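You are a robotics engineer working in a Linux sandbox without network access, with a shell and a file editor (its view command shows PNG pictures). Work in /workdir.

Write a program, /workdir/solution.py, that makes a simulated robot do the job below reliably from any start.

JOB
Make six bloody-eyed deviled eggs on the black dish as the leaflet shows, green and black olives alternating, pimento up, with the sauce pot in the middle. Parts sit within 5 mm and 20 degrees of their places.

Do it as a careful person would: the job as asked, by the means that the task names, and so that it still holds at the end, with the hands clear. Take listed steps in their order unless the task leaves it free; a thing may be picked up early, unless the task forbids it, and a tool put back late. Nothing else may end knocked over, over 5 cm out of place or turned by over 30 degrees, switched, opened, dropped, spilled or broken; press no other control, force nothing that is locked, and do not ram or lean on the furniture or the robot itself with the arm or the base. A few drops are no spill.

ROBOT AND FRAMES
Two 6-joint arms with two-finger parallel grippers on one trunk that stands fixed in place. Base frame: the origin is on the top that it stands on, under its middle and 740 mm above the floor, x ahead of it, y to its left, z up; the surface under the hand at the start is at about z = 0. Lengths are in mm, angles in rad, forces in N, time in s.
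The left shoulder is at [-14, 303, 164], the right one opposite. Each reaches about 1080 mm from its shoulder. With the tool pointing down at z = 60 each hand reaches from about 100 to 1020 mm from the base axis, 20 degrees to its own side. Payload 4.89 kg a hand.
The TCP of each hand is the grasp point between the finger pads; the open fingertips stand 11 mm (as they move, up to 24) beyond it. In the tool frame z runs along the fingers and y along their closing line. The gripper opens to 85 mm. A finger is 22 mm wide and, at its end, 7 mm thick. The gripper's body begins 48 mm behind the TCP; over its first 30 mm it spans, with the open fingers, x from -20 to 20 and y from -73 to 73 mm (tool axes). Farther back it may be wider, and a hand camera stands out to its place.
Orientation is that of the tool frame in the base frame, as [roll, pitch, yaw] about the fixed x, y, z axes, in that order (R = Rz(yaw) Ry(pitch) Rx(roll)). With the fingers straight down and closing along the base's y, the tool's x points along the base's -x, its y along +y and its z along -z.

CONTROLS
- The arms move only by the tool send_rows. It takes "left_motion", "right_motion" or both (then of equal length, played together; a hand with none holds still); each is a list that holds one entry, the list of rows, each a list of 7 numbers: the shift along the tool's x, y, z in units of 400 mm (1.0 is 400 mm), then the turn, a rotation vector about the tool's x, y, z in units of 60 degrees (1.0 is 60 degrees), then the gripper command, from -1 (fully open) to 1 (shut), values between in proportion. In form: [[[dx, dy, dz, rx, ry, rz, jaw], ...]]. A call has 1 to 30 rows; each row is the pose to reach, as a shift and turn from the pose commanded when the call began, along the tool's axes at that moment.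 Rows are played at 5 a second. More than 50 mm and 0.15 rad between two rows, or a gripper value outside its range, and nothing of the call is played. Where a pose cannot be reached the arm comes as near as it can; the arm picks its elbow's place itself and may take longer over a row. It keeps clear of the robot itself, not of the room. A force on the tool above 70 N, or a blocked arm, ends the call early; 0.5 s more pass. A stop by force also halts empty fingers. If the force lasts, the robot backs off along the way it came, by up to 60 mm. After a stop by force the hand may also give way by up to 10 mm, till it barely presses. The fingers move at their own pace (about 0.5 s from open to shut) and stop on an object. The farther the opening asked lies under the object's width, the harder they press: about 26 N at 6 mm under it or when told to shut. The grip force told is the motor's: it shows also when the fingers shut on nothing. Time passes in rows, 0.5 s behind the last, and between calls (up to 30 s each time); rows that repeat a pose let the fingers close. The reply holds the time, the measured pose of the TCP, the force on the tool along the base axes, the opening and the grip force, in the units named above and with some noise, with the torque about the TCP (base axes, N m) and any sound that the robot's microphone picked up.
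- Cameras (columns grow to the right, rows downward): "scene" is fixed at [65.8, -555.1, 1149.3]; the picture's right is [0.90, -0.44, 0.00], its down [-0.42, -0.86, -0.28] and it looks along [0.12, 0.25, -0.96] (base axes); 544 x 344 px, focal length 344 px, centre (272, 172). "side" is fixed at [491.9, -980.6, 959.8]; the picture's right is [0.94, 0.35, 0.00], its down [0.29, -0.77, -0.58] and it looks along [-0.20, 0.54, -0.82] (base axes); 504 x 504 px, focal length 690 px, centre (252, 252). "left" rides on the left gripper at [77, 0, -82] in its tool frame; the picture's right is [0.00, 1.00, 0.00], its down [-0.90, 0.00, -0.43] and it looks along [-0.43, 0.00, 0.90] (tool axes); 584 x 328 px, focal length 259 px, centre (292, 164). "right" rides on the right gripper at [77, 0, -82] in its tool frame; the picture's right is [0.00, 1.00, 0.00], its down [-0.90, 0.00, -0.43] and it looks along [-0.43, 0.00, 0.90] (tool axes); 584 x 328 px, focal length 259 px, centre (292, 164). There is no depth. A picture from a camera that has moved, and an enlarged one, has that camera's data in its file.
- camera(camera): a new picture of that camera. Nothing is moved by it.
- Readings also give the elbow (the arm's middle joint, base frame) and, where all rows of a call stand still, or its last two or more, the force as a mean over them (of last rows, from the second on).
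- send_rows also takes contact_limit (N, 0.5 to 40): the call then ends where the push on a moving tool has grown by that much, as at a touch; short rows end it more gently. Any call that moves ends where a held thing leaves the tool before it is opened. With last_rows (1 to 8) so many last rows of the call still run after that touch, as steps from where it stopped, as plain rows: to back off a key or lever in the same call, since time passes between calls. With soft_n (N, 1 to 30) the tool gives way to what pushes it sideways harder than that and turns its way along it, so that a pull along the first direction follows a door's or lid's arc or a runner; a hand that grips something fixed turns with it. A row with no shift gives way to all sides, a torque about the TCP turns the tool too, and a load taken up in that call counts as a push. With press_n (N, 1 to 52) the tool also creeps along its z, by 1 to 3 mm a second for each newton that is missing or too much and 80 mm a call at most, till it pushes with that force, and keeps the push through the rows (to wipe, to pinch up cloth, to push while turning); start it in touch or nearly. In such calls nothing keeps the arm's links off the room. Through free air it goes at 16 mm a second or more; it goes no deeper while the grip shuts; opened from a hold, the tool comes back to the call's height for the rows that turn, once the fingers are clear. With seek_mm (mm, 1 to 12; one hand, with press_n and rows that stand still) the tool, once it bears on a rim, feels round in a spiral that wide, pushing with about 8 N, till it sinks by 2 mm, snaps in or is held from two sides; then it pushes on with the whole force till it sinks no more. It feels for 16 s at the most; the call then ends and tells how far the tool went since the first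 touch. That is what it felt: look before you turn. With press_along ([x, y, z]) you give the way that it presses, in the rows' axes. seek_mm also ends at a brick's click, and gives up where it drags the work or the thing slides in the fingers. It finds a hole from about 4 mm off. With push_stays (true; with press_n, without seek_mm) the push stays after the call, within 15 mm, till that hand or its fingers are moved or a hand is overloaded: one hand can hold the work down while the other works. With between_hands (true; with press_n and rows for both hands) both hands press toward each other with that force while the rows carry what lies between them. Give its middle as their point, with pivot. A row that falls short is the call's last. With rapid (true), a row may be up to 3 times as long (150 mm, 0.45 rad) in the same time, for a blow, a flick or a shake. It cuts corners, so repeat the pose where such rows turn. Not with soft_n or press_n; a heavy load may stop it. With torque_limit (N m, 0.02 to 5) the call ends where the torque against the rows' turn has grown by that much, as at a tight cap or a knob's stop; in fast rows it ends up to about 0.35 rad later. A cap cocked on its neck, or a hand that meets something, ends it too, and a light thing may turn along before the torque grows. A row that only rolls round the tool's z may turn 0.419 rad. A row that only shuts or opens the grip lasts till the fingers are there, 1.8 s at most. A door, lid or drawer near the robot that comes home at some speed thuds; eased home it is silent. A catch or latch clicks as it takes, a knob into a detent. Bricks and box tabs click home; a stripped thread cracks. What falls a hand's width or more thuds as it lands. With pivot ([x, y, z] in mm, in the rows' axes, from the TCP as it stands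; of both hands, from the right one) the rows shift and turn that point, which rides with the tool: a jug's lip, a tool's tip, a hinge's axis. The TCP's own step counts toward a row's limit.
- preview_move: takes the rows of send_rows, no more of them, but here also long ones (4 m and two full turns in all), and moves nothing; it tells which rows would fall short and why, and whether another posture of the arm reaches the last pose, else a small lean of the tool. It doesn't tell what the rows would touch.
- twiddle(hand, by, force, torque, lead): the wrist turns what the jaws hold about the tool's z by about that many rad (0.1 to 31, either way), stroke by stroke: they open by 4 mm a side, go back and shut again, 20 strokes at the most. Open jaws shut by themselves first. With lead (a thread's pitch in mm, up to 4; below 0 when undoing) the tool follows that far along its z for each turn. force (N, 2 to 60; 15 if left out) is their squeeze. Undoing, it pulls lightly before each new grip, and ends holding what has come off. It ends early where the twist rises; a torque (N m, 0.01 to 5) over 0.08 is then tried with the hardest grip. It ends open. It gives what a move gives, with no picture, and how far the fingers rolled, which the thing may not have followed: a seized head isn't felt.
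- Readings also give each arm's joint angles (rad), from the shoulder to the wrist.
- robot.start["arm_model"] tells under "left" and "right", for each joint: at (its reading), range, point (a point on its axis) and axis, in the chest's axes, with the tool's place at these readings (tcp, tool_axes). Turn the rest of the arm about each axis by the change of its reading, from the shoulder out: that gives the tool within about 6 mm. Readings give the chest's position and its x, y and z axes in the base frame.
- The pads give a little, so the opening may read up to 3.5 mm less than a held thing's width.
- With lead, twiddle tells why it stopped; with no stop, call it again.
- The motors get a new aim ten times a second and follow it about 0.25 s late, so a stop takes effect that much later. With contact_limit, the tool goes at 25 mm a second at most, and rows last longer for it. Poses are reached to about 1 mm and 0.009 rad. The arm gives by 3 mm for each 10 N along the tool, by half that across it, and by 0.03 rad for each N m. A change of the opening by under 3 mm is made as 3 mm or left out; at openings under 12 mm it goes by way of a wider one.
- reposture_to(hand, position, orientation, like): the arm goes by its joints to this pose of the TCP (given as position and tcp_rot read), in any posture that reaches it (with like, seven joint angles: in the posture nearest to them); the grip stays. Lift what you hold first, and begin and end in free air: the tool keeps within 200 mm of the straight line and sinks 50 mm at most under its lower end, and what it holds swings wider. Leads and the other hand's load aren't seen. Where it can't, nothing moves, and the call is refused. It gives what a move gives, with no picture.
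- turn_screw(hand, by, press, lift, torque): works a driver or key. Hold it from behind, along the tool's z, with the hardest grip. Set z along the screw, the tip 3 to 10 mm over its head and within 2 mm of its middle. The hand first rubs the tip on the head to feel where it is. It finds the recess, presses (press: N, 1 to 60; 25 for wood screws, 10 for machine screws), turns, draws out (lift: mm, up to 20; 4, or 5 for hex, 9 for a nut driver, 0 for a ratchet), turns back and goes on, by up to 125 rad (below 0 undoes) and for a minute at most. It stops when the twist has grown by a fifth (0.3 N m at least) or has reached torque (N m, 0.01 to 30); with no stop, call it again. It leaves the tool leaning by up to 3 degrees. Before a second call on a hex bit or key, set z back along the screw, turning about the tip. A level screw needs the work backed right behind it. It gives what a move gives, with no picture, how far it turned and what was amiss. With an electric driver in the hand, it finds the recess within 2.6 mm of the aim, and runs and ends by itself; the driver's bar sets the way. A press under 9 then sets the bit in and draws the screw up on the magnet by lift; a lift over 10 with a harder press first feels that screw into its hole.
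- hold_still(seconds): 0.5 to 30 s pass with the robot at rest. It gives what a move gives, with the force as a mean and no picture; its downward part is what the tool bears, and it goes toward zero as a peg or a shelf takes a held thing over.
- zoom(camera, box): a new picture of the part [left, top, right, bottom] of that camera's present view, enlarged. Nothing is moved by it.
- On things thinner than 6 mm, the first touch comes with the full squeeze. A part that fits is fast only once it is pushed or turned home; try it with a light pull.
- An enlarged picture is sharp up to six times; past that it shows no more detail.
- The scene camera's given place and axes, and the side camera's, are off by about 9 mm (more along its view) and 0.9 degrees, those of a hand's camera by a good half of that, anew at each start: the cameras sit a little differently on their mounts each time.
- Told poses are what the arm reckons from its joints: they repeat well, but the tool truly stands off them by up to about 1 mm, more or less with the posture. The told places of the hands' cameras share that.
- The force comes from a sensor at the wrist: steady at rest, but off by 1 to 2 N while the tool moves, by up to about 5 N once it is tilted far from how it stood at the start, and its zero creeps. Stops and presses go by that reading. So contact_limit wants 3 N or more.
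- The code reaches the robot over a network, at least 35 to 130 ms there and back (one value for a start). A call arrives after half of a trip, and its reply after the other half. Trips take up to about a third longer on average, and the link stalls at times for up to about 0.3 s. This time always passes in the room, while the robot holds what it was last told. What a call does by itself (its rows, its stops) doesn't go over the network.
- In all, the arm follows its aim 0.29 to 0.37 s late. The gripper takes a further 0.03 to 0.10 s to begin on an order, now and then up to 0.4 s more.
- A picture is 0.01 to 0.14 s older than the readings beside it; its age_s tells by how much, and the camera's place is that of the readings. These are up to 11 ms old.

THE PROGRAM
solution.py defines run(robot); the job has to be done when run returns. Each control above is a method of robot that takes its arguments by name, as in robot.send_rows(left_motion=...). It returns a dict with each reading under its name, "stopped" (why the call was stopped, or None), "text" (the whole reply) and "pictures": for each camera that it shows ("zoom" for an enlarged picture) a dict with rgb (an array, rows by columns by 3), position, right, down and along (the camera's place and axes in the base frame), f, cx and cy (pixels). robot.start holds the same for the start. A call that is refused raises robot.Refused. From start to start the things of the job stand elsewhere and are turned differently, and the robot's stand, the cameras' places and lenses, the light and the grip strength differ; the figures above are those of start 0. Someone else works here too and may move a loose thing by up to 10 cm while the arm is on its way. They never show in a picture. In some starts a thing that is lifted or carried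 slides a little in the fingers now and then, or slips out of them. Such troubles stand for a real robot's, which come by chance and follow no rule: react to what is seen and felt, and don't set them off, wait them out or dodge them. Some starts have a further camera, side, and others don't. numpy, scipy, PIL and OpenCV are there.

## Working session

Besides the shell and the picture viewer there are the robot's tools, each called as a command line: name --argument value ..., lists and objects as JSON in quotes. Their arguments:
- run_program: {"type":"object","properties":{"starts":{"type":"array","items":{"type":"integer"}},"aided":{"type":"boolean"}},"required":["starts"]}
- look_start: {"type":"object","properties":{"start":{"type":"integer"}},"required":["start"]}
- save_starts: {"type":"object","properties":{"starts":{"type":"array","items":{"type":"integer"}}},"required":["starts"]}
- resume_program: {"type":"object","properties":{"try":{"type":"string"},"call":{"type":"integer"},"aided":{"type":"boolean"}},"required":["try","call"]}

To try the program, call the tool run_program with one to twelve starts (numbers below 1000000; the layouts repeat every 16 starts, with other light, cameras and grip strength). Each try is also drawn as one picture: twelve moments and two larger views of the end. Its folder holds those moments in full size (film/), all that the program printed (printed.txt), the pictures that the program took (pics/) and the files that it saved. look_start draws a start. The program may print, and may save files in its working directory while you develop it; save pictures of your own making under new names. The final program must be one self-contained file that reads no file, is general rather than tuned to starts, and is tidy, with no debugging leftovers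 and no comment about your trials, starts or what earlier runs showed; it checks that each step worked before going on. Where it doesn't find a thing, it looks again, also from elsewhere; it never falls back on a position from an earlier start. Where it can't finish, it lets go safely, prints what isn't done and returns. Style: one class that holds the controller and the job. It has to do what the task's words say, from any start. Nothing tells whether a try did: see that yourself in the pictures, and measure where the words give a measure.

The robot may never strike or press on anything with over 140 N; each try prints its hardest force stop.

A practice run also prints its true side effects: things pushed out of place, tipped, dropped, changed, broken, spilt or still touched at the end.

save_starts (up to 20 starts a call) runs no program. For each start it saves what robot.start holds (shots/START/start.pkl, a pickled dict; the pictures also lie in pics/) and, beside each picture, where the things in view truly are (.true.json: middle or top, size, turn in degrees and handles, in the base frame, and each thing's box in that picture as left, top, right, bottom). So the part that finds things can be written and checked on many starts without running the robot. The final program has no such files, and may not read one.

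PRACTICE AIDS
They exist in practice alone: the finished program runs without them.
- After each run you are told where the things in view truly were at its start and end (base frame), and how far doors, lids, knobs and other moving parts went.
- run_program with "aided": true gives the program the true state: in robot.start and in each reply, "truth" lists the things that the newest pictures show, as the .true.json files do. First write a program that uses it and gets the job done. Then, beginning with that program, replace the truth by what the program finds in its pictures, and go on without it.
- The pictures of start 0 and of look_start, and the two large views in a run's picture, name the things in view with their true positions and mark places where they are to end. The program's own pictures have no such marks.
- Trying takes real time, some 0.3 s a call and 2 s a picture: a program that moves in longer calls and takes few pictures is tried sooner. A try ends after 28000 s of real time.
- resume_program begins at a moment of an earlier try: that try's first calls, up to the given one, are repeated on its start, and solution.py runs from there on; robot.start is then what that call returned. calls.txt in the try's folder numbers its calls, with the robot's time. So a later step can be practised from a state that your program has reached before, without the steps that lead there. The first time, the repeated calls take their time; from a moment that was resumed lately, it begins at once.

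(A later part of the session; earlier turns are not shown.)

View /workdir/view/a.png

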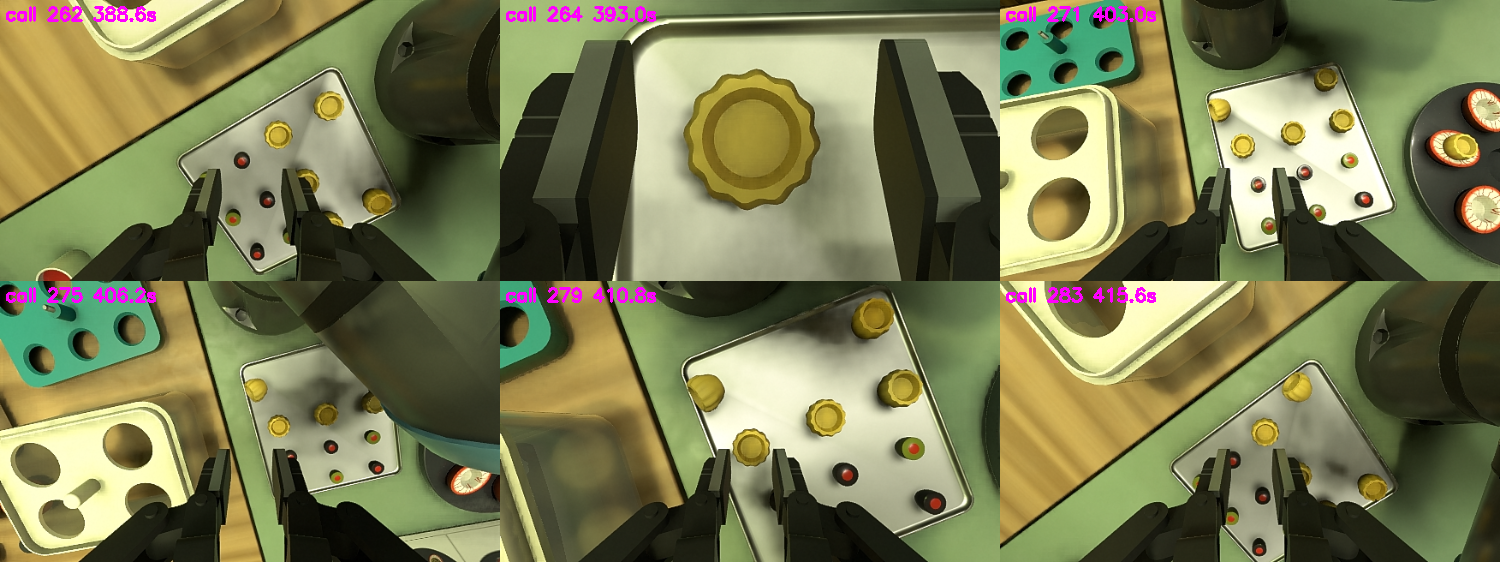

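```bash
cd /workdir; wc -l src/*.py; cat src/d_arm.py
```

```text
   93 src/a_head.py
  366 src/b_vision.py
  101 src/c_things.py
  223 src/d_arm.py
  758 src/e_job.py
   21 src/y_tip.py
   80 src/z_dev.py
 1642 total


# ---------------------------------------------------------------------------- the right arm

SHOULDER = np.array([60.0, -420.0, 164.0])
UPPER_ARM, FOREARM, SIDE_STEP, WRIST, HAND = 425, 392, 134, 100, 242
LINK_RADIUS = 55
WIDE_OPEN = 85
ROW_UNITS = np.array([400, 400, 400, np.pi / 3, np.pi / 3, np.pi / 3])
ROOMY = 25
SELF_MARGINS = np.array([35, 35, 35, 35, 35, 14])

LEFT_PARKING = (400, 520, 420)

# What the robot keeps its distance from, as rows of balls (the middle and the radius of each):
# the camera mast with the upper part of the parked left arm, and the right arm's own base.
TALL = np.vstack([np.linspace((-12, 0, 118, 10), (-255, 0, 905, 24), 40),
                  np.linspace((143, 315, 164, 60), (26, 222, 562, 60), 10)])
ARM_BASE = np.linspace((60, -420, 0, 76), (60, -420, 164, 68), 9)

# Points on the mast's foot and on the plate over it.
MAST_FOOT = np.vstack([oval(r, r, 48) + z * UP for r, z in ((53, 10), (53, 30), (53, 50), (45, 70), (40, 85))]
                      + [np.mgrid[-110:79:24j, -29:29:9j, 86:110:3j].reshape(3, -1).T])


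def wrap(angle):
    return (angle + np.pi) % (2 * np.pi) - np.pi


def radius(frame):
    return np.linalg.norm(frame[:2, 3] - SHOULDER[:2])


def bearing(point):
    return np.arctan2(point[1] - SHOULDER[1], point[0] - SHOULDER[0])


def fingertip(opening):
    """How far the fingers reach beyond the TCP."""
    return 24 - 57.15 * (1 - np.sqrt(1 - ((opening / 2 - 5.2) / 57.15) ** 2))


def hand_boxes(opening):
    """The half of the hand on the tool's +y side, as low and high corners of boxes.

    The pad comes first, the camera last.
    """
    pad, tip = opening / 2, fingertip(opening)
    return np.array([((-11, pad, tip - 38), (11, pad + 7.5, tip)),
                     ((-14, pad + 2, tip - 42), (14, pad + 16, tip - 17)),
                     ((-21, pad - 5, tip - 64), (21, pad + 32, tip - 36)),
                     ((-24, 0, -100), (24, 77, -48)),
                     ((-44, 0, -160), (44, 48, -72)),
                     ((44, 0, -128), (112, 28, -66))])


def corners(boxes):
    """The corners of such boxes and of their mirror images."""
    half = np.where(np.indices((2, 2, 2)).reshape(3, 8).T, boxes[:, 1:], boxes[:, :1])
    return np.vstack([half, half * (1, -1, 1)])


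def distances(tool, boxes, points):
    """How far each point is from each such box or its mirror image."""
    local = carry(inverse(tool), points)[:, None]
    local[..., 1] = np.abs(local[..., 1])
    return np.linalg.norm(np.maximum(np.maximum(boxes[:, 0] - local, local - boxes[:, 1]), 0), axis=2)


def posture(tool):
    """How the arm stands, elbow up, with the TCP at a pose; None where it cannot.

    Gives the turn of its base, the roll of its hand, how much nearer to itself the robot would let
    it come, and points along its outer links.
    """
    wrist = tool[:3, 3] - HAND * tool[:3, 2]
    reach = np.linalg.norm((wrist - SHOULDER)[:2])
    if reach < SIDE_STEP + 40:
        return None
    swing = bearing(wrist) - np.arcsin(SIDE_STEP / reach)
    out, side = turn(z=swing)[:3, :2].T
    axis = unit(np.cross(tool[:3, 2], side))
    knuckle = wrist - WRIST * axis
    ahead, high = (knuckle - SHOULDER) @ out, knuckle[2] - SHOULDER[2]
    cosine = (ahead ** 2 + high ** 2 - UPPER_ARM ** 2 - FOREARM ** 2) / (2 * UPPER_ARM * FOREARM)
    roll = np.arctan2(tool[:3, 0] @ np.cross(axis, tool[:3, 2]), -tool[:3, 0] @ axis)
    if not -0.925 < cosine < 0.95 or max(abs(roll), abs(swing)) > 2.95 or abs(tool[:3, 2] @ side) > 0.9:
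        return None
    bend = np.arccos(cosine)
    lift = np.arctan2(ahead, high) - np.arctan2(FOREARM * np.sin(bend), UPPER_ARM + FOREARM * cosine)
    elbow = SHOULDER + UPPER_ARM * (np.sin(lift) * out + np.cos(lift) * UP)
    upper_arm = np.vstack([SHOULDER + SIDE_STEP / 2 * side, elbow,
                           np.linspace(SHOULDER, elbow, 18) + SIDE_STEP * side])
    body = np.vstack([TALL, ARM_BASE, np.c_[upper_arm, np.full(len(upper_arm), LINK_RADIUS)]])
    from_hand = distances(tool, hand_boxes(WIDE_OPEN), body[:, :3]) - body[:, 3:] - SELF_MARGINS
    links = [(wrist + 70 * tool[:3, 2], wrist - 10 * tool[:3, 2]), (wrist, knuckle),
             (knuckle, knuckle - 145 * side), (knuckle - SIDE_STEP * side, elbow)]
    spine = np.vstack([np.linspace(first, last, 8) for first, last in links])
    from_links = np.linalg.norm(np.vstack([upper_arm, spine])[:, None] - TALL[:, :3], axis=2) - TALL[:, 3]
    margin = min(from_hand.min(), from_links.min() - LINK_RADIUS - SELF_MARGINS[0])
    return SimpleNamespace(swing=swing, roll=roll, spare=margin, spine=spine) if margin > 0 else None


def spare(tool):
    arm = posture(tool)
    return arm.spare if arm else 0


def clearance(tool, boxes, obstacles, wall, working=False):
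    """The least distance, up to ROOMY, from hand and arm to the obstacles, the table and the wall.

    It is small, too, where the arm is near to itself. A working hand may come close to whatever lies
    under its fingertips.
    """
    arm = posture(tool)
    if arm is None:
        return -ROOMY
    hand = carry(tool, corners(boxes)).reshape(-1, 3)
    low, high = hand.min(axis=0), hand.max(axis=0)
    bulk = carry(tool, corners(boxes[3:6]))[..., 2].min()
    room = min(ROOMY, 5 * arm.spare, wall - high[0], (ROOMY if working else 1) * low[2], bulk - 11)
    extent = np.linalg.norm(high - low) / 2 + ROOMY
    near = obstacles.data[obstacles.query_ball_point((low + high) / 2, extent)]
    floor = low - (ROOMY, ROOMY, 0.5 if working else ROOMY)
    near = near[np.all((near > floor) & (near < high + ROOMY), axis=1)]
    room = distances(tool, boxes, near).min(initial=room)
    apart = obstacles.query(arm.spine, distance_upper_bound=LINK_RADIUS + ROOMY)[0].min()
    return min(room, min(apart, wall - arm.spine[:, 0].max(), arm.spine[:, 2].min()) - LINK_RADIUS)


def sweep(start, goal, step):
    """Poses up to step apart that lead from start to goal, swinging round the shoulder."""
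    def polar(tool):
        yaw = np.arctan2(-tool[0, 1], tool[1, 1])
        arm = posture(tool)
        about = arm.swing - arm.roll if arm else bearing(tool[:3, 3]) - 0.6
        lean = untwist(inverse(downward(yaw, 0)) @ tool)[3:]
        return np.r_[bearing(tool[:3, 3]), radius(tool), tool[2, 3], about + wrap(yaw - about), lean]

    first, last = polar(start), polar(goal)
    change = last - first
    length = np.linalg.norm((change[0] * max(first[1], last[1]), change[1], change[2]))
    angle = abs(change[3]) + np.linalg.norm(change[4:])
    count = int(max(length / step, angle / min(0.14, step / 100))) + 1
    return [shift(*SHOULDER[:2]) @ shift(r * np.cos(a), r * np.sin(a), z) @ downward(yaw, 0) @ turn(*lean)
            for a, r, z, yaw, *lean in np.linspace(first, last, count + 1)[1:]]


def detours(start, goal):
    """The corners of ways from start to goal: straight, then ever higher, also by the open middle."""
    def over(tool, z):
        return shift(z=z - tool[2, 3]) @ tool

    def in_the_open(tool, z):
        angle = bearing(tool[:3, 3])
        return (shift(*SHOULDER[:2]) @ turn(z=min(angle, 0.85)) @ shift(360, 0, z)
                @ turn(z=-angle) @ pose(rotation=tool[:3, :3]))

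    yield [start, goal]
    heights = max(start[2, 3], goal[2, 3]) + np.array([0, 30, 80, 160, 280])
    for z in heights:
        yield [start, over(start, z), over(goal, z), goal]
        yield [start, over(start, z), in_the_open(start, z), in_the_open(goal, z), over(goal, z), goal]
    for z in heights[1:]:
        yield [start, in_the_open(start, z), in_the_open(goal, z), goal]


def ways(start, goal, room):
    """The detours from start to goal, then those that first step out of a nook to where there is room."""
    def beside(tool):
        steps = [pose(step + 20 * UP) @ tool for step in oval(50, 50, 12)]
        return max(steps, key=lambda step: room(step) - 0.05 * radius(step))

    yield from detours(start, goal)
    out, into = beside(start), beside(goal)
    for first, last in ((out, goal), (start, into), (out, into)):
        yield from ([start] + way + [goal] for way in detours(first, last))


def grips(kind):
    """The ways to hold a part: the tool in the part's frame, the width and a cost."""
    length, width, _ = kind.size
    result = []
    for angle, lean, less in itertools.product(
            np.arange(0, 360, 15), (0, 9, -9, 18, -18, 26, -26, 33, -33, 40, -40), (0, 3)):
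        angle, lean = np.radians(angle), np.radians(lean)
        across = np.hypot(length * np.sin(angle), width * np.cos(angle))
        aside = 5 * np.clip(lean / 0.35, -1, 1)
        margin = (kind.depth - less - kind.contact - (11 - abs(aside)) * np.sin(abs(lean))) / np.cos(lean)
        cost = 2 * abs(lean) + 0.5 * less
        if length > width:
            cost += 0.3 * np.sin(angle) ** 2 + 2.5 * np.sqrt(abs(np.sin(2 * angle)))
        if margin > 2:
            tool = (shift(z=-kind.contact) @ downward(angle, lean)
                    @ shift(aside, 0, margin - fingertip(across)))
            result.append(SimpleNamespace(tool=tool, width=across, cost=cost,
                                          family=(lean, less, angle if length > width else 0)))
    return result


def needs_righting(part):
    """Whether a part has to be stood up before it can be placed; an egg half rights itself."""
    return part.kind is not EGG and has_fallen(part.pose)


def fallen_grips(kind, frame):
    """The ways to hold a part that has fallen over; the nearer from its top, the less they cost."""
    x, y, z = carry(frame, -kind.contact * UP)
    z = max(z + kind.contact - 1, carry(frame, kind.body)[:, 2].min() + kind.depth + 1.5)
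    as_upright = inverse(frame) @ shift(x, y, z) @ turn(z=np.arctan2(frame[1, 2], frame[0, 2]))
    result = grips(kind)
    for grip in result:
        grip.tool = as_upright @ grip.tool
        grip.cost = 0.5 * grip.cost + 5 * np.arccos(-grip.tool[2, 2])
    return [grip for grip in result if abs(grip.tool[2, 1]) < 0.1]


def righting(part, opening):
    """The tool pose that sets a held part down on the origin, as nearly upright as the hand can."""
    tool = downward(0, np.clip(np.arctan2(part.hold[0, 2], -part.hold[2, 2]), -0.58, 0.75))
    pads = carry(tool, corners(hand_boxes(opening)[:1]))[..., 2].min()
    under = min(carry(tool @ part.hold, part.kind.body)[:, 2].min(), pads - 1)
    return shift(*-middle_of(part.kind, tool @ part.hold)[:2], -under) @ tool
```

```bash
cd /workdir; cat src/e_job.py
```

```text
# ---------------------------------------------------------------------------- the job

HOVER = 45
FAIR_AGREEMENT = 0.58
MOST_SETBACKS, MOST_SURVEYS = 24, 6
TABLE_MIDDLE, TABLE_RADIUS = np.array([330.0, -250.0]), 650

# From where the table is surveyed: the TCP, the yaw and the lean.
STATIONS = ([((500, y, 470), 0, 0) for y in (-620, -290, 40)]
            + [((490, y, 340), 0, 0.25) for y in (140, -130, -400, -670)]
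            + [(SHOULDER + (360 * np.cos(a), 360 * np.sin(a), 156), a, 0.5)
               for a in np.radians((-75, -35, 5, 45, 83))]
            + [((250, 150, 330), 0.7, 0.25)])

# From where the camera is calibrated: distance, yaw from the bearing, lean and the aim's side.
CALIBRATION = [(260, 0, 0.7, 0), (240, -1.2, 0.5, 0.4), (330, -2.2, -0.1, -0.4), (240, 0, 0.3, 0.6),
               (240, 0, 0.3, -0.6), (200, 0, 0.5, 0), (250, 1.2, 0.5, -0.4), (330, 2.2, -0.1, 0.4)]


def leaflet():
    """The places on the dish, in the order in which they are filled: one list for each step."""
    def places(kind, colour, supports):
        return [SimpleNamespace(kind=kind, colour=colour, below=below, part=None,
                                frame=below.frame @ shift(z=kind.rise)) for below in supports]

    hollows = [SimpleNamespace(frame=frame, part=None) for frame in WELLS + [pose()]]
    eggs = places(EGG, "", hollows[:6])
    yolks = places(YOLK, "", eggs)
    return [eggs, yolks, places(OLIVE, "green", yolks[::2]), places(OLIVE, "black", yolks[1::2]),
            places(POT, "", hollows[6:])]


class DeviledEggMaker:
    """Surveys the table, then puts the parts on the dish one by one.

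    A step that does not go as planned raises RuntimeError; the job then looks again and goes on.
    """

    def __init__(self, robot):
        self.robot = robot
        self.reading = robot.start
        self.opening = WIDE_OPEN
        first = make_view(robot.start["pictures"]["right"], self.tool(), [])
        self.camera = inverse(first.tool) @ first.told
        self.focal, self.frame_size = first.f, np.array(first.size)
        self.mount = pose()
        self.cloud = np.zeros((0, 3))
        self.wall = 650
        self.surveys = 0
        self.dish = None
        self.steps = leaflet()
        self.places = [place for step in self.steps for place in step]
        self.loose = []
        self.clearings = []
        self.mirages = []
        self.held = None
        self.last_seen = None
        self.failed_poses = []

    # ------------------------------------------------------------------------ what is known

    def tool(self, hand="right"):
        return pose(self.reading[hand + "_position"],
                    Rotation.from_euler("xyz", self.reading[hand + "_tcp_rot"]).as_matrix())

    def parts(self):
        return self.loose + [place.part for place in self.places if place.part]

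    def missing(self, kind):
        """How many parts of a kind are not accounted for."""
        known = self.parts() + [self.held] * bool(self.held)
        return sum(place.kind is kind for place in self.places) - sum(part.kind is kind for part in known)

    def strike(self, part):
        """Takes a part off the list of loose ones."""
        self.loose = [other for other in self.loose if other is not part]

    def obstacles(self, *left_out):
        points = [MAST_FOOT, self.cloud]
        points += [carry(part.pose, part.kind.body) for part in self.parts()
                   if not any(part is other for other in left_out)]
        if self.dish is not None:
            points += [carry(self.dish, oval(r, r, r)) for r in range(DISH_RADIUS, 0, -12)]
        return cKDTree(np.vstack(points))

    def boxes(self):
        """The hand as it is now, with what it holds."""
        if not self.held:
            return hand_boxes(self.opening)
        points = carry(self.held.hold, self.held.kind.body)
        return np.vstack([hand_boxes(self.opening), [(points.min(axis=0), points.max(axis=0))]])

    def distrust(self, tool):
        """How much a pose is like those at which something has gone wrong."""
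        return sum(ramp(gap(tool, other), 50, 0) * ramp(angle_between(tool, other), 0.7, 0)
                   for other in self.failed_poses)

    def is_free(self, tool, obstacles):
        return self.distrust(tool) < 0.2 and clearance(tool, self.boxes(), obstacles, self.wall) > 15

    def sits(self, place, frame):
        """Whether a part at a pose is well within what its place allows.

        An olive's lean shows best by how far its pimento stands off the middle of the yolk.
        """
        error = inverse(self.dish @ place.frame) @ frame
        if place.kind is OLIVE:
            straight = gap(frame, place.below.part.pose) < 3 and slant(error) < 0.5
        else:
            straight = np.hypot(slant(error), np.sin(heading(error)) * (place.kind is EGG)) < 0.22
        return straight and np.linalg.norm(error[:3, 3]) < 4

    # ------------------------------------------------------------------------ moving

    def fail_at(self, tool, reason):
        self.failed_poses.append(tool)
        raise RuntimeError(reason)

    def play(self, path, hand="right", **options):
        """Plays poses as rows, till they end or are stopped."""
        jaw = 1 - 2 * float(self.opening) / WIDE_OPEN
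        for first in range(0, len(path), 20):
            back = inverse(self.tool(hand))
            rows = [(untwist(back @ row) / ROW_UNITS).tolist() + [jaw] for row in path[first:first + 20]]
            self.reading = self.robot.send_rows(**{hand + "_motion": [rows]}, **options)
            if self.held and self.reading["right_grasp_force"] < 0.7:
                self.lose_hold()
            if self.reading["stopped"]:
                return

    def follow(self, path):
        goal = path[-1]
        self.play(path + [goal])
        if np.linalg.norm((goal - self.tool())[:3, 3]) > 4 or angle_between(goal, self.tool()) > 0.04:
            self.fail_at(goal, f"the hand did not arrive ({self.reading['stopped']})")

    def move(self, goal, step=25):
        self.follow(sweep(self.tool(), goal, step))

    def rise(self, height, step=25):
        """Lifts the hand, stepping aside if the arm would come too near to itself."""
        top = shift(z=height) @ self.tool()
        for aside in (0, 8, 18, 35):
            goal = max((pose(side) @ top for side in aside * oval(1, 1, 8)), key=spare)
            self.play(sweep(self.tool(), goal, step) + [goal])
            if self.tool()[2, 3] > top[2, 3] - 4 and spare(self.tool()):
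                return

    def lower(self, goal, step):
        """Goes to goal, but stops at a touch; gives how far short it stopped."""
        self.play(sweep(self.tool(), goal, step), contact_limit=3.5)
        return np.linalg.norm((goal - self.tool())[:3, 3])

    def set_opening(self, opening):
        self.opening = min(opening, WIDE_OPEN)
        self.play([self.tool()] * 3)

    def route(self, goal):
        """The first way to goal that keeps well clear of everything; None if there is none."""
        start = self.tool()
        room = functools.partial(clearance, boxes=self.boxes(), obstacles=self.obstacles(), wall=self.wall)
        ends = [(end[:3, 3], room(end)) for end in (start, goal)]

        def lack(row):
            wanted = min(18, *(at_end - 2 + 0.1 * np.linalg.norm(row[:3, 3] - end) for end, at_end in ends))
            given = room(row)
            return wanted - given + 6 * (given <= 0 < wanted)

        best = (np.inf, None)
        for way in ways(start, goal, room):
            path = []
            for here, there in zip(way, way[1:]):
                if not np.allclose(here, there):
                    path += sweep(here, there, 30 if self.held else 40) + [there]
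            worst = max(map(lack, path or [goal]))
            if worst < best[0]:
                best = (worst, path[:-1] or [goal])
            if best[0] <= 0:
                break
        return best[1] if best[0] <= 10 else None

    def travel(self, goal):
        self.follow(self.route(goal) or self.fail_at(goal, "there is no clear way"))

    def make_room(self):
        """Lifts both hands and takes the left one out of the way."""
        left = self.tool("left")
        stops = [left[:3, 3], (left[0, 3] - 30, left[1, 3], max(left[2, 3], 380)), LEFT_PARKING]
        path = []
        for here, there in zip(stops, stops[1:]):
            count = int(np.linalg.norm(np.subtract(there, here)) / 40) + 2
            path += [pose(point, left[:3, :3]) for point in np.linspace(here, there, count)]
        self.play(path, "left")
        if gap(self.tool("left"), path[-1]) > 50:
            raise RuntimeError("the left hand is in the way")
        self.rise(max(380 - self.tool()[2, 3], 0))

    # ------------------------------------------------------------------------ looking

    def picture(self, point=None, span=None, past_load=True):
        """The right camera's view, or as much of it as shows span mm round a point."""
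        tool = self.tool()
        hidden = list(corners(hand_boxes(self.reading["right_opening"])[:3]))
        if self.held and past_load:
            hidden.append(carry(self.held.hold, self.held.kind.body))
        if point is None:
            picture = self.robot.camera(camera="right")["pictures"]["right"]
        else:
            x, y, depth = carry(inverse(tool @ self.camera @ self.mount), point)
            size = self.frame_size * np.clip(span * self.focal / depth / self.frame_size[1], 0.25, 1)
            corner = (self.frame_size - size) / 2 + np.array([x, y]) * self.focal / depth
            corner = np.clip(corner, 0, self.frame_size - size)
            box = np.round(np.r_[corner, corner + size]).astype(int).tolist()
            picture = self.robot.zoom(camera="right", box=box)["pictures"]["zoom"]
        return mount_view(make_view(picture, tool, hidden), self.mount)

    def aimed(self, point, distance, yaw, lean, side=0.0):
        """The tool pose from which the camera sees a point clear of the fingers."""
        camera = downward(bearing(point) + yaw, lean) @ self.camera
        ray = camera[:3, :3] @ unit(np.array([side, -0.15, 1]))
        return pose(point - distance * ray, camera[:3, :3]) @ inverse(self.camera)

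    def stereo_pair(self, tool, baseline, obstacles):
        """Two pictures from either side of a pose; None if there is no room for that."""
        left, right = tool @ shift(y=-baseline / 2), tool @ shift(y=baseline / 2)
        if not (self.is_free(left, obstacles) and self.is_free(right, obstacles)):
            return None
        backwards = gap(self.tool(), right) < gap(self.tool(), left)
        path = self.route(right if backwards else left)
        if not path:
            return None
        self.follow(path)
        first = self.picture()
        self.move(left if backwards else right)
        return (self.picture(), first) if backwards else (first, self.picture())

    def look_round(self, point, distance):
        """Stereo pairs of a point from two different sides, with nothing in the way."""
        obstacles, pairs, options = self.obstacles(), [], []
        for further, *aim in itertools.product(
                (1, 1.3, 1.7), (0, -0.6, 0.6, -1.3, 1.3, -2.1), (0, 0.2, 0.45, 0.7), (0, -0.3, 0.3)):
            tool = self.aimed(point, further * distance, *aim)
            eye = (tool @ self.camera)[:3, 3]
            room = obstacles.query(np.linspace(point, eye, 12)[4:], distance_upper_bound=30)[0].min()
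            options.append((3 * further * distance + 20 * max(30 - room, 0), tool, unit(eye - point)))
        while options and len(pairs) < 2:
            now, pair = self.tool(), None
            options.sort(key=lambda option: option[0] + 0.2 * gap(now, option[1])
                         + 100 * angle_between(now, option[1]))
            while options and not pair:
                _, tool, side = options.pop(0)
                pair = self.stereo_pair(tool, 0.17 * distance, obstacles)
            if pair:
                pairs.append(pair)
                options = [option for option in options if option[2] @ side < 0.92]
        if not pairs:
            raise RuntimeError("there is no room to look")
        return pairs

    def survey(self):
        """Takes a stereo pair at each station, keeping clear of what the earlier ones showed.

        Each further survey is made from a little elsewhere.
        """
        offset = min(self.surveys, 1) * carry(turn(z=2.4 * self.surveys), (45, 0, 15))
        self.surveys += 1
        self.set_opening(WIDE_OPEN)
        pairs = []
        for position, yaw, lean in STATIONS:
            obstacles = self.obstacles()
            for rise in (0, 80, 160):
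                tool = pose(position + offset + rise * UP) @ downward(yaw, lean)
                pair = self.stereo_pair(tool, 50, obstacles)
                if pair:
                    pairs.append(pair)
                    self.cloud = np.vstack([self.cloud, columns([standing_points(pair)])])
                    break
        return pairs

    def map_obstacles(self, pairs, middle, reach):
        """Adds what the pairs show near middle, apart from dish and parts, to the obstacles."""
        new = columns([standing_points(pair) for pair in pairs])
        self.cloud = np.vstack([self.cloud, new[np.linalg.norm(new[:, :2] - middle, axis=1) < reach]])
        self.clear_cloud(self.dish, DISH_RADIUS + 6, np.inf)
        self.clear_cloud(pose(), 88, np.inf)
        for part in self.parts():
            self.note(part)

    def clear_cloud(self, frame, reach, top):
        beside = np.linalg.norm(self.cloud[:, :2] - frame[:2, 3], axis=1) > reach
        self.cloud = self.cloud[beside | (self.cloud[:, 2] > top)]

    def note(self, part):
        """Takes a part out of the unknown obstacles; the room reaches at least to behind it."""
        self.clear_cloud(part.pose, part.kind.size[0] / 2 + 9, part.pose[2, 3] + 40)
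        self.wall = max(self.wall, part.pose[0, 3] + 85)

    def calibrate(self, views):
        """Finds how the camera sits on its mount, from how yolks and olives look from all sides."""
        things = [(kind, frame) for kind in (YOLK, OLIVE) for _, frame
                  in self.identify(views, kind, True, TABLE_MIDDLE, TABLE_RADIUS)[:6]]
        if len(things) < 4:
            raise RuntimeError("the tray is not to be seen")
        middle = np.median([frame[:3, 3] for _, frame in things], axis=0)
        obstacles, close = self.obstacles(), []
        for aim in CALIBRATION:
            tool = self.aimed(middle, *aim)
            path = self.is_free(tool, obstacles) and self.route(tool)
            if path:
                self.follow(path)
                close.append(self.picture(middle, 200))
        for _ in range(2):
            sightings = []
            for (number, (kind, frame)), view in itertools.product(enumerate(things), close + views[::2]):
                spots = spot(view, kind.patterns[0], kind.size[2] + 4, frame[:2, 3], 18)
< truncated lines 318-433 >
...e was last."""
        point = np.r_[frame[:2, 3], 20]
        for distance in (270, 380):
            if any(map(self.missing, KINDS)):
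                self.discover(singly(self.look_round(point, distance)), point[:2], 0.7 * distance, frame)

    def examine(self, part):
        """Measures a loose part from close by, and what stands round it; gives the pictures."""
        pairs = self.look_round(part.pose[:3, 3], 170)
        frame, agreed = measure(singly(pairs), part.kind, part.pose, 0.85)
        if agreed < max(part.kind.least, FAIR_AGREEMENT):
            self.mirages.append(part.pose)
            self.lose_sight(part)
        part.pose = part.anchor = frame
        part.colour = colour_of(singly(pairs), part.kind, frame)
        self.map_obstacles(pairs, frame[:2, 3], 100)
        return singly(pairs)

    def verify(self, place):
        """Looks closely at the top part of a place; it is loose again unless it sits right."""
        part, place.part = place.part, None
        self.loose.append(part)
        self.examine(part)
        self.book(place, part)

    def book(self, place, part):
        if part.colour != place.colour or not self.sits(place, part.pose):
            raise RuntimeError(f"the {part.kind.name} does not sit right")
        self.strike(part)
        part.seat, place.part = inverse(self.dish) @ part.pose, part

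    def lose_sight(self, part, reason="is not where it was"):
        """Forgets a part, so that it is looked for anew."""
        self.strike(part)
        self.last_seen = part.anchor
        raise RuntimeError(f"the {part.kind.name} {reason}")

    def lose_hold(self):
        part, self.held = self.held, None
        self.last_seen = self.tool()
        raise RuntimeError(f"the {part.kind.name} slipped out")

    # ------------------------------------------------------------------------ planning

    def burden(self, tool, opening, obstacles):
        """How awkward it is to work at a pose; infinite where it is not possible."""
        arm = posture(tool)
        leeway = arm and min(arm.spare, spare(shift(z=HOVER + 5) @ tool))
        if not leeway:
            return np.inf
        room = clearance(tool, hand_boxes(opening), obstacles, self.wall, working=True)
        if room < 2.5:
            return np.inf
        return (0.12 * abs(arm.roll + 0.4) + 2 * ramp(room, 12, 2) ** 2 + 2 * ramp(leeway, 8, 0) ** 2
                + 3 * self.distrust(tool))

    def best_setting(self, kind, seat, held_by, width, obstacles):
        """How best to turn a part on its seat, with the tool at held_by: the burden and the angle."""
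        angles = (0, np.pi) if kind is EGG else np.radians(np.arange(0, 360, 15))
        return min((self.burden(seat @ turn(z=angle) @ held_by, width + 8, obstacles), angle)
                   for angle in angles)

    def best_grip(self, part, place):
        """The grip that suits both taking a part and setting it in a place: its cost and itself."""
        here, there = self.obstacles(part), self.obstacles(part, place.below.part)
        seat, settings, best, fallen = self.dish @ place.frame, {}, (np.inf, None), needs_righting(part)
        options = fallen_grips(part.kind, part.pose) if fallen else grips(part.kind)
        for grip in sorted(options, key=lambda grip: grip.cost):
            if grip.cost >= best[0]:
                break
            if not fallen and grip.family not in settings:
                settings[grip.family], _ = self.best_setting(part.kind, seat, grip.tool, grip.width, there)
            cost = grip.cost + settings.get(grip.family, 0)
            if cost < best[0]:
                cost += self.burden(part.pose @ grip.tool, grip.width + 11, here)
                best = min(best, (cost, grip), key=lambda entry: entry[0])
        return best

    def plan_grip(self, part, place):
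        """The best grip; failing that, one that feels its way through the doubtful points near the part."""
        for reach, top in ((0, 0), (60, 30), (45, 100)):
            self.clear_cloud(part.pose, reach, top)
            _, grip = self.best_grip(part, place)
            if grip:
                return grip
        return self.lose_sight(part, "cannot be gripped")

    def choose(self, place):
        """The loose part for a place: one that lies on the dish, else a handy one near the arm."""
        fitting = [part for part in self.loose if part.kind is place.kind and part.colour == place.colour]
        fitting.sort(key=lambda part: radius(part.pose))
        stray = [part for part in fitting if gap(part.pose, self.dish) < DISH_RADIUS]
        if stray or len(fitting) < 2:
            return (stray + fitting + [None])[0]
        if place.kind is EGG:
            return min(fitting, key=lambda part: self.best_grip(part, place)[0])
        return next((part for part in fitting if self.best_grip(part, place)[1]), fitting[0])

    def next_place(self):
        """The empty place of the earliest step that is nearest to the arm."""
        for step in self.steps:
            empty = [place for place in step if not place.part]
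            if empty:
                return min(empty, key=lambda place: radius(self.dish @ place.frame))
        return None

    def before(self, tool):
        """A pose over a working pose, from which the camera sees past the held part."""
        obstacles, behind = self.obstacles(), unit(tool[:3, 0] * (1, 1, 0))
        for back, rise in ((32, HOVER), (32, 70), (15, 70), (15, 110), (0, 110)):
            over = pose(rise * UP - back * behind) @ tool
            if self.is_free(over, obstacles):
                return over
        return shift(z=HOVER) @ tool

    # ------------------------------------------------------------------------ handling

    def pick(self, part, grip, views):
        kind = part.kind
        self.opening = grip.width + 11
        tool = part.pose @ grip.tool
        away = unit(UP - tool[:3, 1] * tool[2, 1])
        self.travel(pose(HOVER * away) @ tool)
        view = self.picture(part.pose[:3, 3], kind.size[0] + 30)
        refit = functools.partial(fit, outlines=kind.outlines, start=part.pose,
                                  slack=(2, 2, 2, 1e-3, 1e-3, spin_slack(kind, 0.1)), reaches=(2, 1.2, 1))
        in_sight = len(trace_all([view], kind.outlines, part.pose, 1)) > 24
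        if in_sight and refit([view])[1] < 0.45:
            self.failed_poses.append(tool)
            self.lose_sight(part)
        part.pose, _ = refit(views + [view])
        tool = part.pose @ grip.tool
        self.move(pose((kind.depth + 7) * away) @ tool)
        if self.lower(tool, 3.5) > 3:
            self.fail_at(tool, f"the fingers met something at the {kind.name}")
        self.squeeze(part, grip.width)
        self.strike(part)
        part.hold, part.width = inverse(self.tool()) @ part.pose, grip.width
        part.hold[1, 3] = 0
        self.held = part
        if slant(part.pose) < 0.05 and gap(part.pose, self.dish) > DISH_RADIUS:
            self.clearings.append(part.pose[:3, 3] - kind.size[2] * UP)
        self.rise(HOVER, 15)

    def squeeze(self, part, width):
        """Shuts the fingers no harder than it takes to hold soft food."""
        opening = width - part.kind.squeeze
        for _ in range(5):
            self.set_opening(opening)
            force = self.reading["right_grasp_force"]
            if force > 2.9:
                return
            opening -= min((4.4 - force) / 4, 0.9)
            self.set_opening(width + 4)
        self.lose_sight(part, "was not between the fingers")

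    def check_hold(self):
        """Measures how the part lies between the fingers, in which it may have slid down or tipped."""
        part, tool = self.held, self.tool()
        frame, outlines = tool @ part.hold, part.kind.outlines
        slack = (0.6, 0.6, 2, 0.1, 0.1, spin_slack(part.kind, 0.1))
        view = self.picture(frame[:3, 3], part.kind.size[0] + 30, past_load=False)
        starts = [pose(frame[:3, 3] - drop * UP) @ turn(*tip * tool[:3, 1]) @ pose(rotation=frame[:3, :3])
                  for drop, tip in itertools.product((0, 3, 6, 9), (0, -0.3, 0.3))]
        frame, agreed = fit([view], outlines, frame, slack)
        frame, agreed = best_fit([view], outlines, starts, slack, 0.85, (frame, agreed + 0.1))
        if agreed > 0.6:
            part.hold = inverse(tool) @ frame

    def check_seat(self, place):
        """The pose that the held part is to have in its place; None if the hand had to go and look."""
        view, support = self.picture(), place.below.part
        if not self.track_dish([view]):
            return None
        seat = self.dish @ place.frame
        if support:
            outlines = support.kind.outlines
            frame, agreed = fit([view], outlines, support.pose, (2, 2, 0.3, 0.02, 0.02, 0.05))
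            if agreed > 0.5:
                support.pose, support.seat = frame, inverse(self.dish) @ frame
            elif not support.doubted:
                support.doubted = True
                self.verify(place.below)
                return None
            seat[:2, 3] = support.pose[:2, 3]
        return seat

    def set_down(self, place):
        part = self.held
        for _ in range(4):
            seat, obstacles = self.dish @ place.frame, self.obstacles(place.below.part)
            burden, angle = self.best_setting(part.kind, seat, inverse(part.hold), part.width, obstacles)
            if burden == np.inf:
                break
            self.travel(self.before(seat @ turn(z=angle) @ inverse(part.hold)))
            self.check_hold()
            seat = self.check_seat(place)
            if seat is not None:
                tool = seat @ turn(z=angle) @ inverse(part.hold)
                self.move(shift(z=30) @ tool)
                if self.sink(tool) < 3:
                    return self.release()
                self.failed_poses.append(tool)
                self.rise(HOVER)
        raise RuntimeError(f"the {part.kind.name} cannot be brought to its place")

    def stand_up(self):
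        """Turns the held part towards upright and sets it down where another part has stood.

        If that leaves it lying, there should be room to take it from the other side next.
        """
        part, obstacles, best = self.held, self.obstacles(), (np.inf, None)
        setting = righting(part, self.opening)
        for clearing in self.clearings:
            if obstacles.query(clearing + 10 * UP)[0] > part.kind.size[0] / 2 + 12:
                tools = [pose(clearing) @ turn(z=k * np.pi / 10) @ setting for k in range(20)]
                costs = np.array([self.burden(tool, part.width + 8, obstacles) for tool in tools])
                costs += np.roll(costs, 10).clip(0, 4) * (slant(setting @ part.hold) > 0.4)
                costs += gap(tools[0], part.pose) / 500
                best = min(best, (costs.min(), tools[costs.argmin()]), key=lambda entry: entry[0])
        if best[0] == np.inf:
            raise RuntimeError(f"there is no room to stand the {part.kind.name} up")
        self.put_down(best[1])

    def put_down(self, tool):
        self.travel(shift(z=HOVER) @ tool)
        self.sink(tool)
        self.release()

    def sink(self, tool):
        self.move(shift(z=13) @ tool)
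        return self.lower(shift(z=0.3) @ tool, 1.6)

    def release(self):
        part, self.held = self.held, None
        part.pose = part.anchor = self.tool() @ part.hold
        part.doubted = False
        self.loose.append(part)
        self.set_opening(part.width + 8)
        self.rise(70)

    def confirm(self, place, part):
        """Books a part as done if it sits in its place; if not, it stays loose."""
        kind = part.kind
        view = self.picture(part.pose[:3, 3], kind.size[0] + 40)
        frame, agreed = fit([view], kind.outlines, part.pose, (3, 3, 1, 0.1, 0.1, 0.1))
        if agreed > 0.72 and self.sits(place, frame):
            part.pose = frame
        else:
            self.examine(part)
        self.book(place, part)

    def fill(self, place):
        part = self.choose(place)
        if part is None:
            for other in [other for other in self.loose if other.kind is place.kind]:
                self.examine(other)
            if self.missing(place.kind):
                self.take_stock()
            raise RuntimeError(f"no {place.kind.name} was at hand")
        views = self.examine(part)
        if part.colour != place.colour:
            raise RuntimeError(f"the {part.kind.name} is not {place.colour}")
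        self.pick(part, self.plan_grip(part, place), views)
        if needs_righting(part):
            self.stand_up()
        else:
            self.set_down(place)
            self.confirm(place, part)

    def inspect(self):
        """Looks the finished dish over: olives that sit right bear out what is under them."""
        views = singly(self.look_round(self.dish[:3, 3] + 20 * UP, 220))
        self.track_dish(views)
        for place in self.places:
            if place.kind is OLIVE or place.kind is POT:
                frame, agreed = measure(views, place.kind, place.part.pose, 0.6)
                if agreed < 0.6 or not self.sits(place, frame):
                    self.verify(place)

    def recover(self):
        """Lifts the hand, puts back what it holds, and looks for what has gone astray."""
        low = self.tool()[2, 3] < 75
        if low and not self.held:
            self.set_opening(self.opening + 8)
        self.rise(60 if low else 15)
        if self.held:
            self.put_down(self.held.pose @ inverse(self.held.hold))
        if self.last_seen is not None:
            frame, self.last_seen = self.last_seen, None
            self.search(frame)

    def withdraw(self):
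        """Sets down what the hand still holds right where it is, and lifts the hand clear."""
        if self.held:
            drop = (self.tool() @ self.held.hold)[2, 3] - self.held.kind.size[2]
            self.lower(shift(z=-drop) @ self.tool(), 4)
            self.release()
        self.rise(max(250 - self.tool()[2, 3], 0))

    def make(self):
        troubles = (RuntimeError, ValueError, cv2.error, self.robot.Refused)
        for setbacks in range(MOST_SETBACKS):
            if self.surveys > MOST_SURVEYS:
                break
            try:
                if setbacks:
                    self.recover()
                if self.dish is None:
                    self.make_room()
                    self.take_stock()
                while self.next_place():
                    self.fill(self.next_place())
                self.inspect()
                break
            except troubles as trouble:
                print("Setback:", trouble)
        with contextlib.suppress(*troubles):
            self.withdraw()
        for place in self.places:
            if not place.part:
                print("Not done: a place lacks its", f"{place.colour} {place.kind.name}".strip())


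def run(robot):
    DeviledEggMaker(robot).make()
```

```bash
cd /workdir; sed -n 312,440p src/e_job.py
```

```text
                self.follow(path)
                close.append(self.picture(middle, 200))
        for _ in range(2):
            sightings = []
            for (number, (kind, frame)), view in itertools.product(enumerate(things), close + views[::2]):
                spots = spot(view, kind.patterns[0], kind.size[2] + 4, frame[:2, 3], 18)
                if spots:
                    start = max(spots, key=lambda entry: entry[0])[1]
                    found, agreed = fit([view], kind.outlines, start, (5, 5, 3, 1e-3, 1e-3, 1e-3))
                    if agreed > 0.5:
                        sightings.append((view, number, project(view, found[:3, 3])))
            if len(sightings) < 25:
                raise RuntimeError("too little is seen to calibrate the camera")
            self.mount, miss = solve_mount(sightings, [frame[:3, 3] for _, frame in things])
            for view in close + views:
                mount_view(view, self.mount)
        if miss > 0.6:
            raise RuntimeError("the camera's calibration is unsure")
        return close

    def is_taken(self, kind, frame):
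        """Whether a part at a pose would be a known one again, or would stick in another."""
        for part in self.parts():
            x, y, z = carry(inverse(part.pose), middle_of(kind, frame))
            length, width, height = part.kind.size
            margin = 0.6 * kind.size[2]
            top = height if part.kind is kind else 0
            if np.hypot(x / (length + margin), y / (width + margin)) < 0.5 and -height - 5 < z < top:
                return True
        return False

    def candidates(self, views, kind, patterns, middle, reach):
        """The free places where one of the patterns shows, plainest first: [(contrast, pose)]."""
        height, found = kind.size[2], []
        for pattern in patterns:
            for _, frame in sight(views, pattern, height + 3, middle, reach):
                levels = [contrast(view, pattern, frame) for view in views]
                level = np.median([value for value in levels if value is not None] or [0])
                on_dish = self.dish is not None and gap(frame, self.dish) < DISH_RADIUS
                frame[2, 3] = np.clip(frame[2, 3], height + 7 * on_dish, height + (42 if on_dish else 9))
                if level > 0.8 * pattern.least and not self.is_taken(kind, frame):
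                    found.append((level, frame))
        found.sort(key=lambda entry: -entry[0])
        return [entry for k, entry in enumerate(found)
                if all(gap(entry[1], other) > 0.5 * height for _, other in found[:k])][:14]

    def identify(self, views, kind, plain, middle, reach):
        """Measures the candidates for a kind, all or the plain ones; likeliest first: [(agreement, pose)]."""
        ranked = []
        for level, frame in self.candidates(views, kind, kind.patterns[:1 if plain else None], middle, reach):
            frame, agreed = measure(nearest(views, frame[:3, 3], 5), kind, frame, 0 if plain else 0.8)
            agreed -= 0.15 * any(gap(frame, other) < 15 for other in self.mirages)
            if not (plain and has_fallen(frame)):
                bonus = 0.7 * level if plain else -np.linalg.norm(frame[:2, 3] - middle) / 2500
                ranked.append((agreed + bonus, agreed, frame))
        return [entry[1:] for entry in sorted(ranked, key=lambda entry: -entry[0])]

    def discover(self, views, middle, reach, anchor=None):
        """Adds the missing parts that the pictures show. anchor: where to go on if they prove false."""
        for kind, plain in itertools.product(KINDS, (True, False)):
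            if not self.missing(kind):
                continue
            least = min(kind.least, FAIR_AGREEMENT) if plain else kind.least
            for agreed, frame in self.identify(views, kind, plain, middle, reach):
                if agreed > least and self.missing(kind) and not self.is_taken(kind, frame):
                    part = SimpleNamespace(kind=kind, colour=colour_of(views, kind, frame), pose=frame,
                                           anchor=frame if anchor is None else anchor)
                    self.loose.append(part)
                    self.note(part)

    def dish_outlines(self):
        """What is to be seen of the dish and the egg halves in it."""
        outlines = DISH_RIM + ([] if self.steps[-1][0].part else DISH_MIDDLE)
        for place in self.steps[0]:
            outlines = outlines + (moved(EGG_RIM, place.part.seat) if place.part
                                   else moved(WELL, place.below.frame))
        return outlines

    def set_dish(self, frame):
        self.dish = levelled(frame)
        for place in self.places:
            if place.part:
                place.part.pose = self.dish @ place.part.seat

    def find_dish(self, views, middle, reach):
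        """Finds the dish in pictures, then measures it from close by."""
        outlines, slack = self.dish_outlines(), (8, 8, 1, 1e-3, 1e-3, 0.1)
        former = 0 if self.dish is None else heading(self.dish)
        for _, frame in sight(views, DISH_PATTERN, DISH_TOP, middle, reach)[:3]:
            frame = shift(*frame[:2, 3], DISH_TOP)
            frame, _ = fit(nearest(views, frame[:3, 3], 5), DISH_RIM, frame, slack, (16, 12, 8, 5, 3, 2))
            close = singly(self.look_round(frame[:3, 3], 270))
            frame, _ = fit(close, DISH_RIM, frame, slack, (8, 5, 3, 2))
            turned = [pose(frame[:3, 3]) @ turn(z=former + yaw) for yaw in np.radians(np.arange(-30, 30, 2))]
            frame = max(turned, key=lambda frame: agreement(trace_all(close, outlines[2:], frame, 2)))
            frame, agreed = fit(close, outlines, frame, slack)
            if agreed > 0.5:
                return self.set_dish(frame)
        raise RuntimeError("the dish is not to be seen")

    def track_dish(self, views):
        """Measures the dish anew; if it is not where it was, looks for it and gives False."""
        frame, agreed = fit(views, self.dish_outlines(), self.dish, (3, 3, 0.1, 1e-3, 1e-3, 0.05))
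        if agreed > 0.4:
            self.set_dish(frame)
        else:
            self.find_dish(singly(self.look_round(self.dish[:3, 3], 380)), self.dish[:2, 3], 200)
        return agreed > 0.4

    def take_stock(self):
        """Finds the dish, the loose parts and the obstacles all over the table."""
        pairs = self.survey()
        views = singly(pairs)
        if self.dish is None:
            views = views + self.calibrate(views)
        self.find_dish(views, TABLE_MIDDLE, TABLE_RADIUS)
        self.discover(views, TABLE_MIDDLE, TABLE_RADIUS)
        self.cloud = self.cloud[:0]
        self.map_obstacles(pairs, TABLE_MIDDLE, TABLE_RADIUS + 150)

    def search(self, frame):
        """Looks for missing parts round where one was last."""
        point = np.r_[frame[:2, 3], 20]
        for distance in (270, 380):
            if any(map(self.missing, KINDS)):
                self.discover(singly(self.look_round(point, distance)), point[:2], 0.7 * distance, frame)

    def examine(self, part):
        """Measures a loose part from close by, and what stands round it; gives the pictures."""
```

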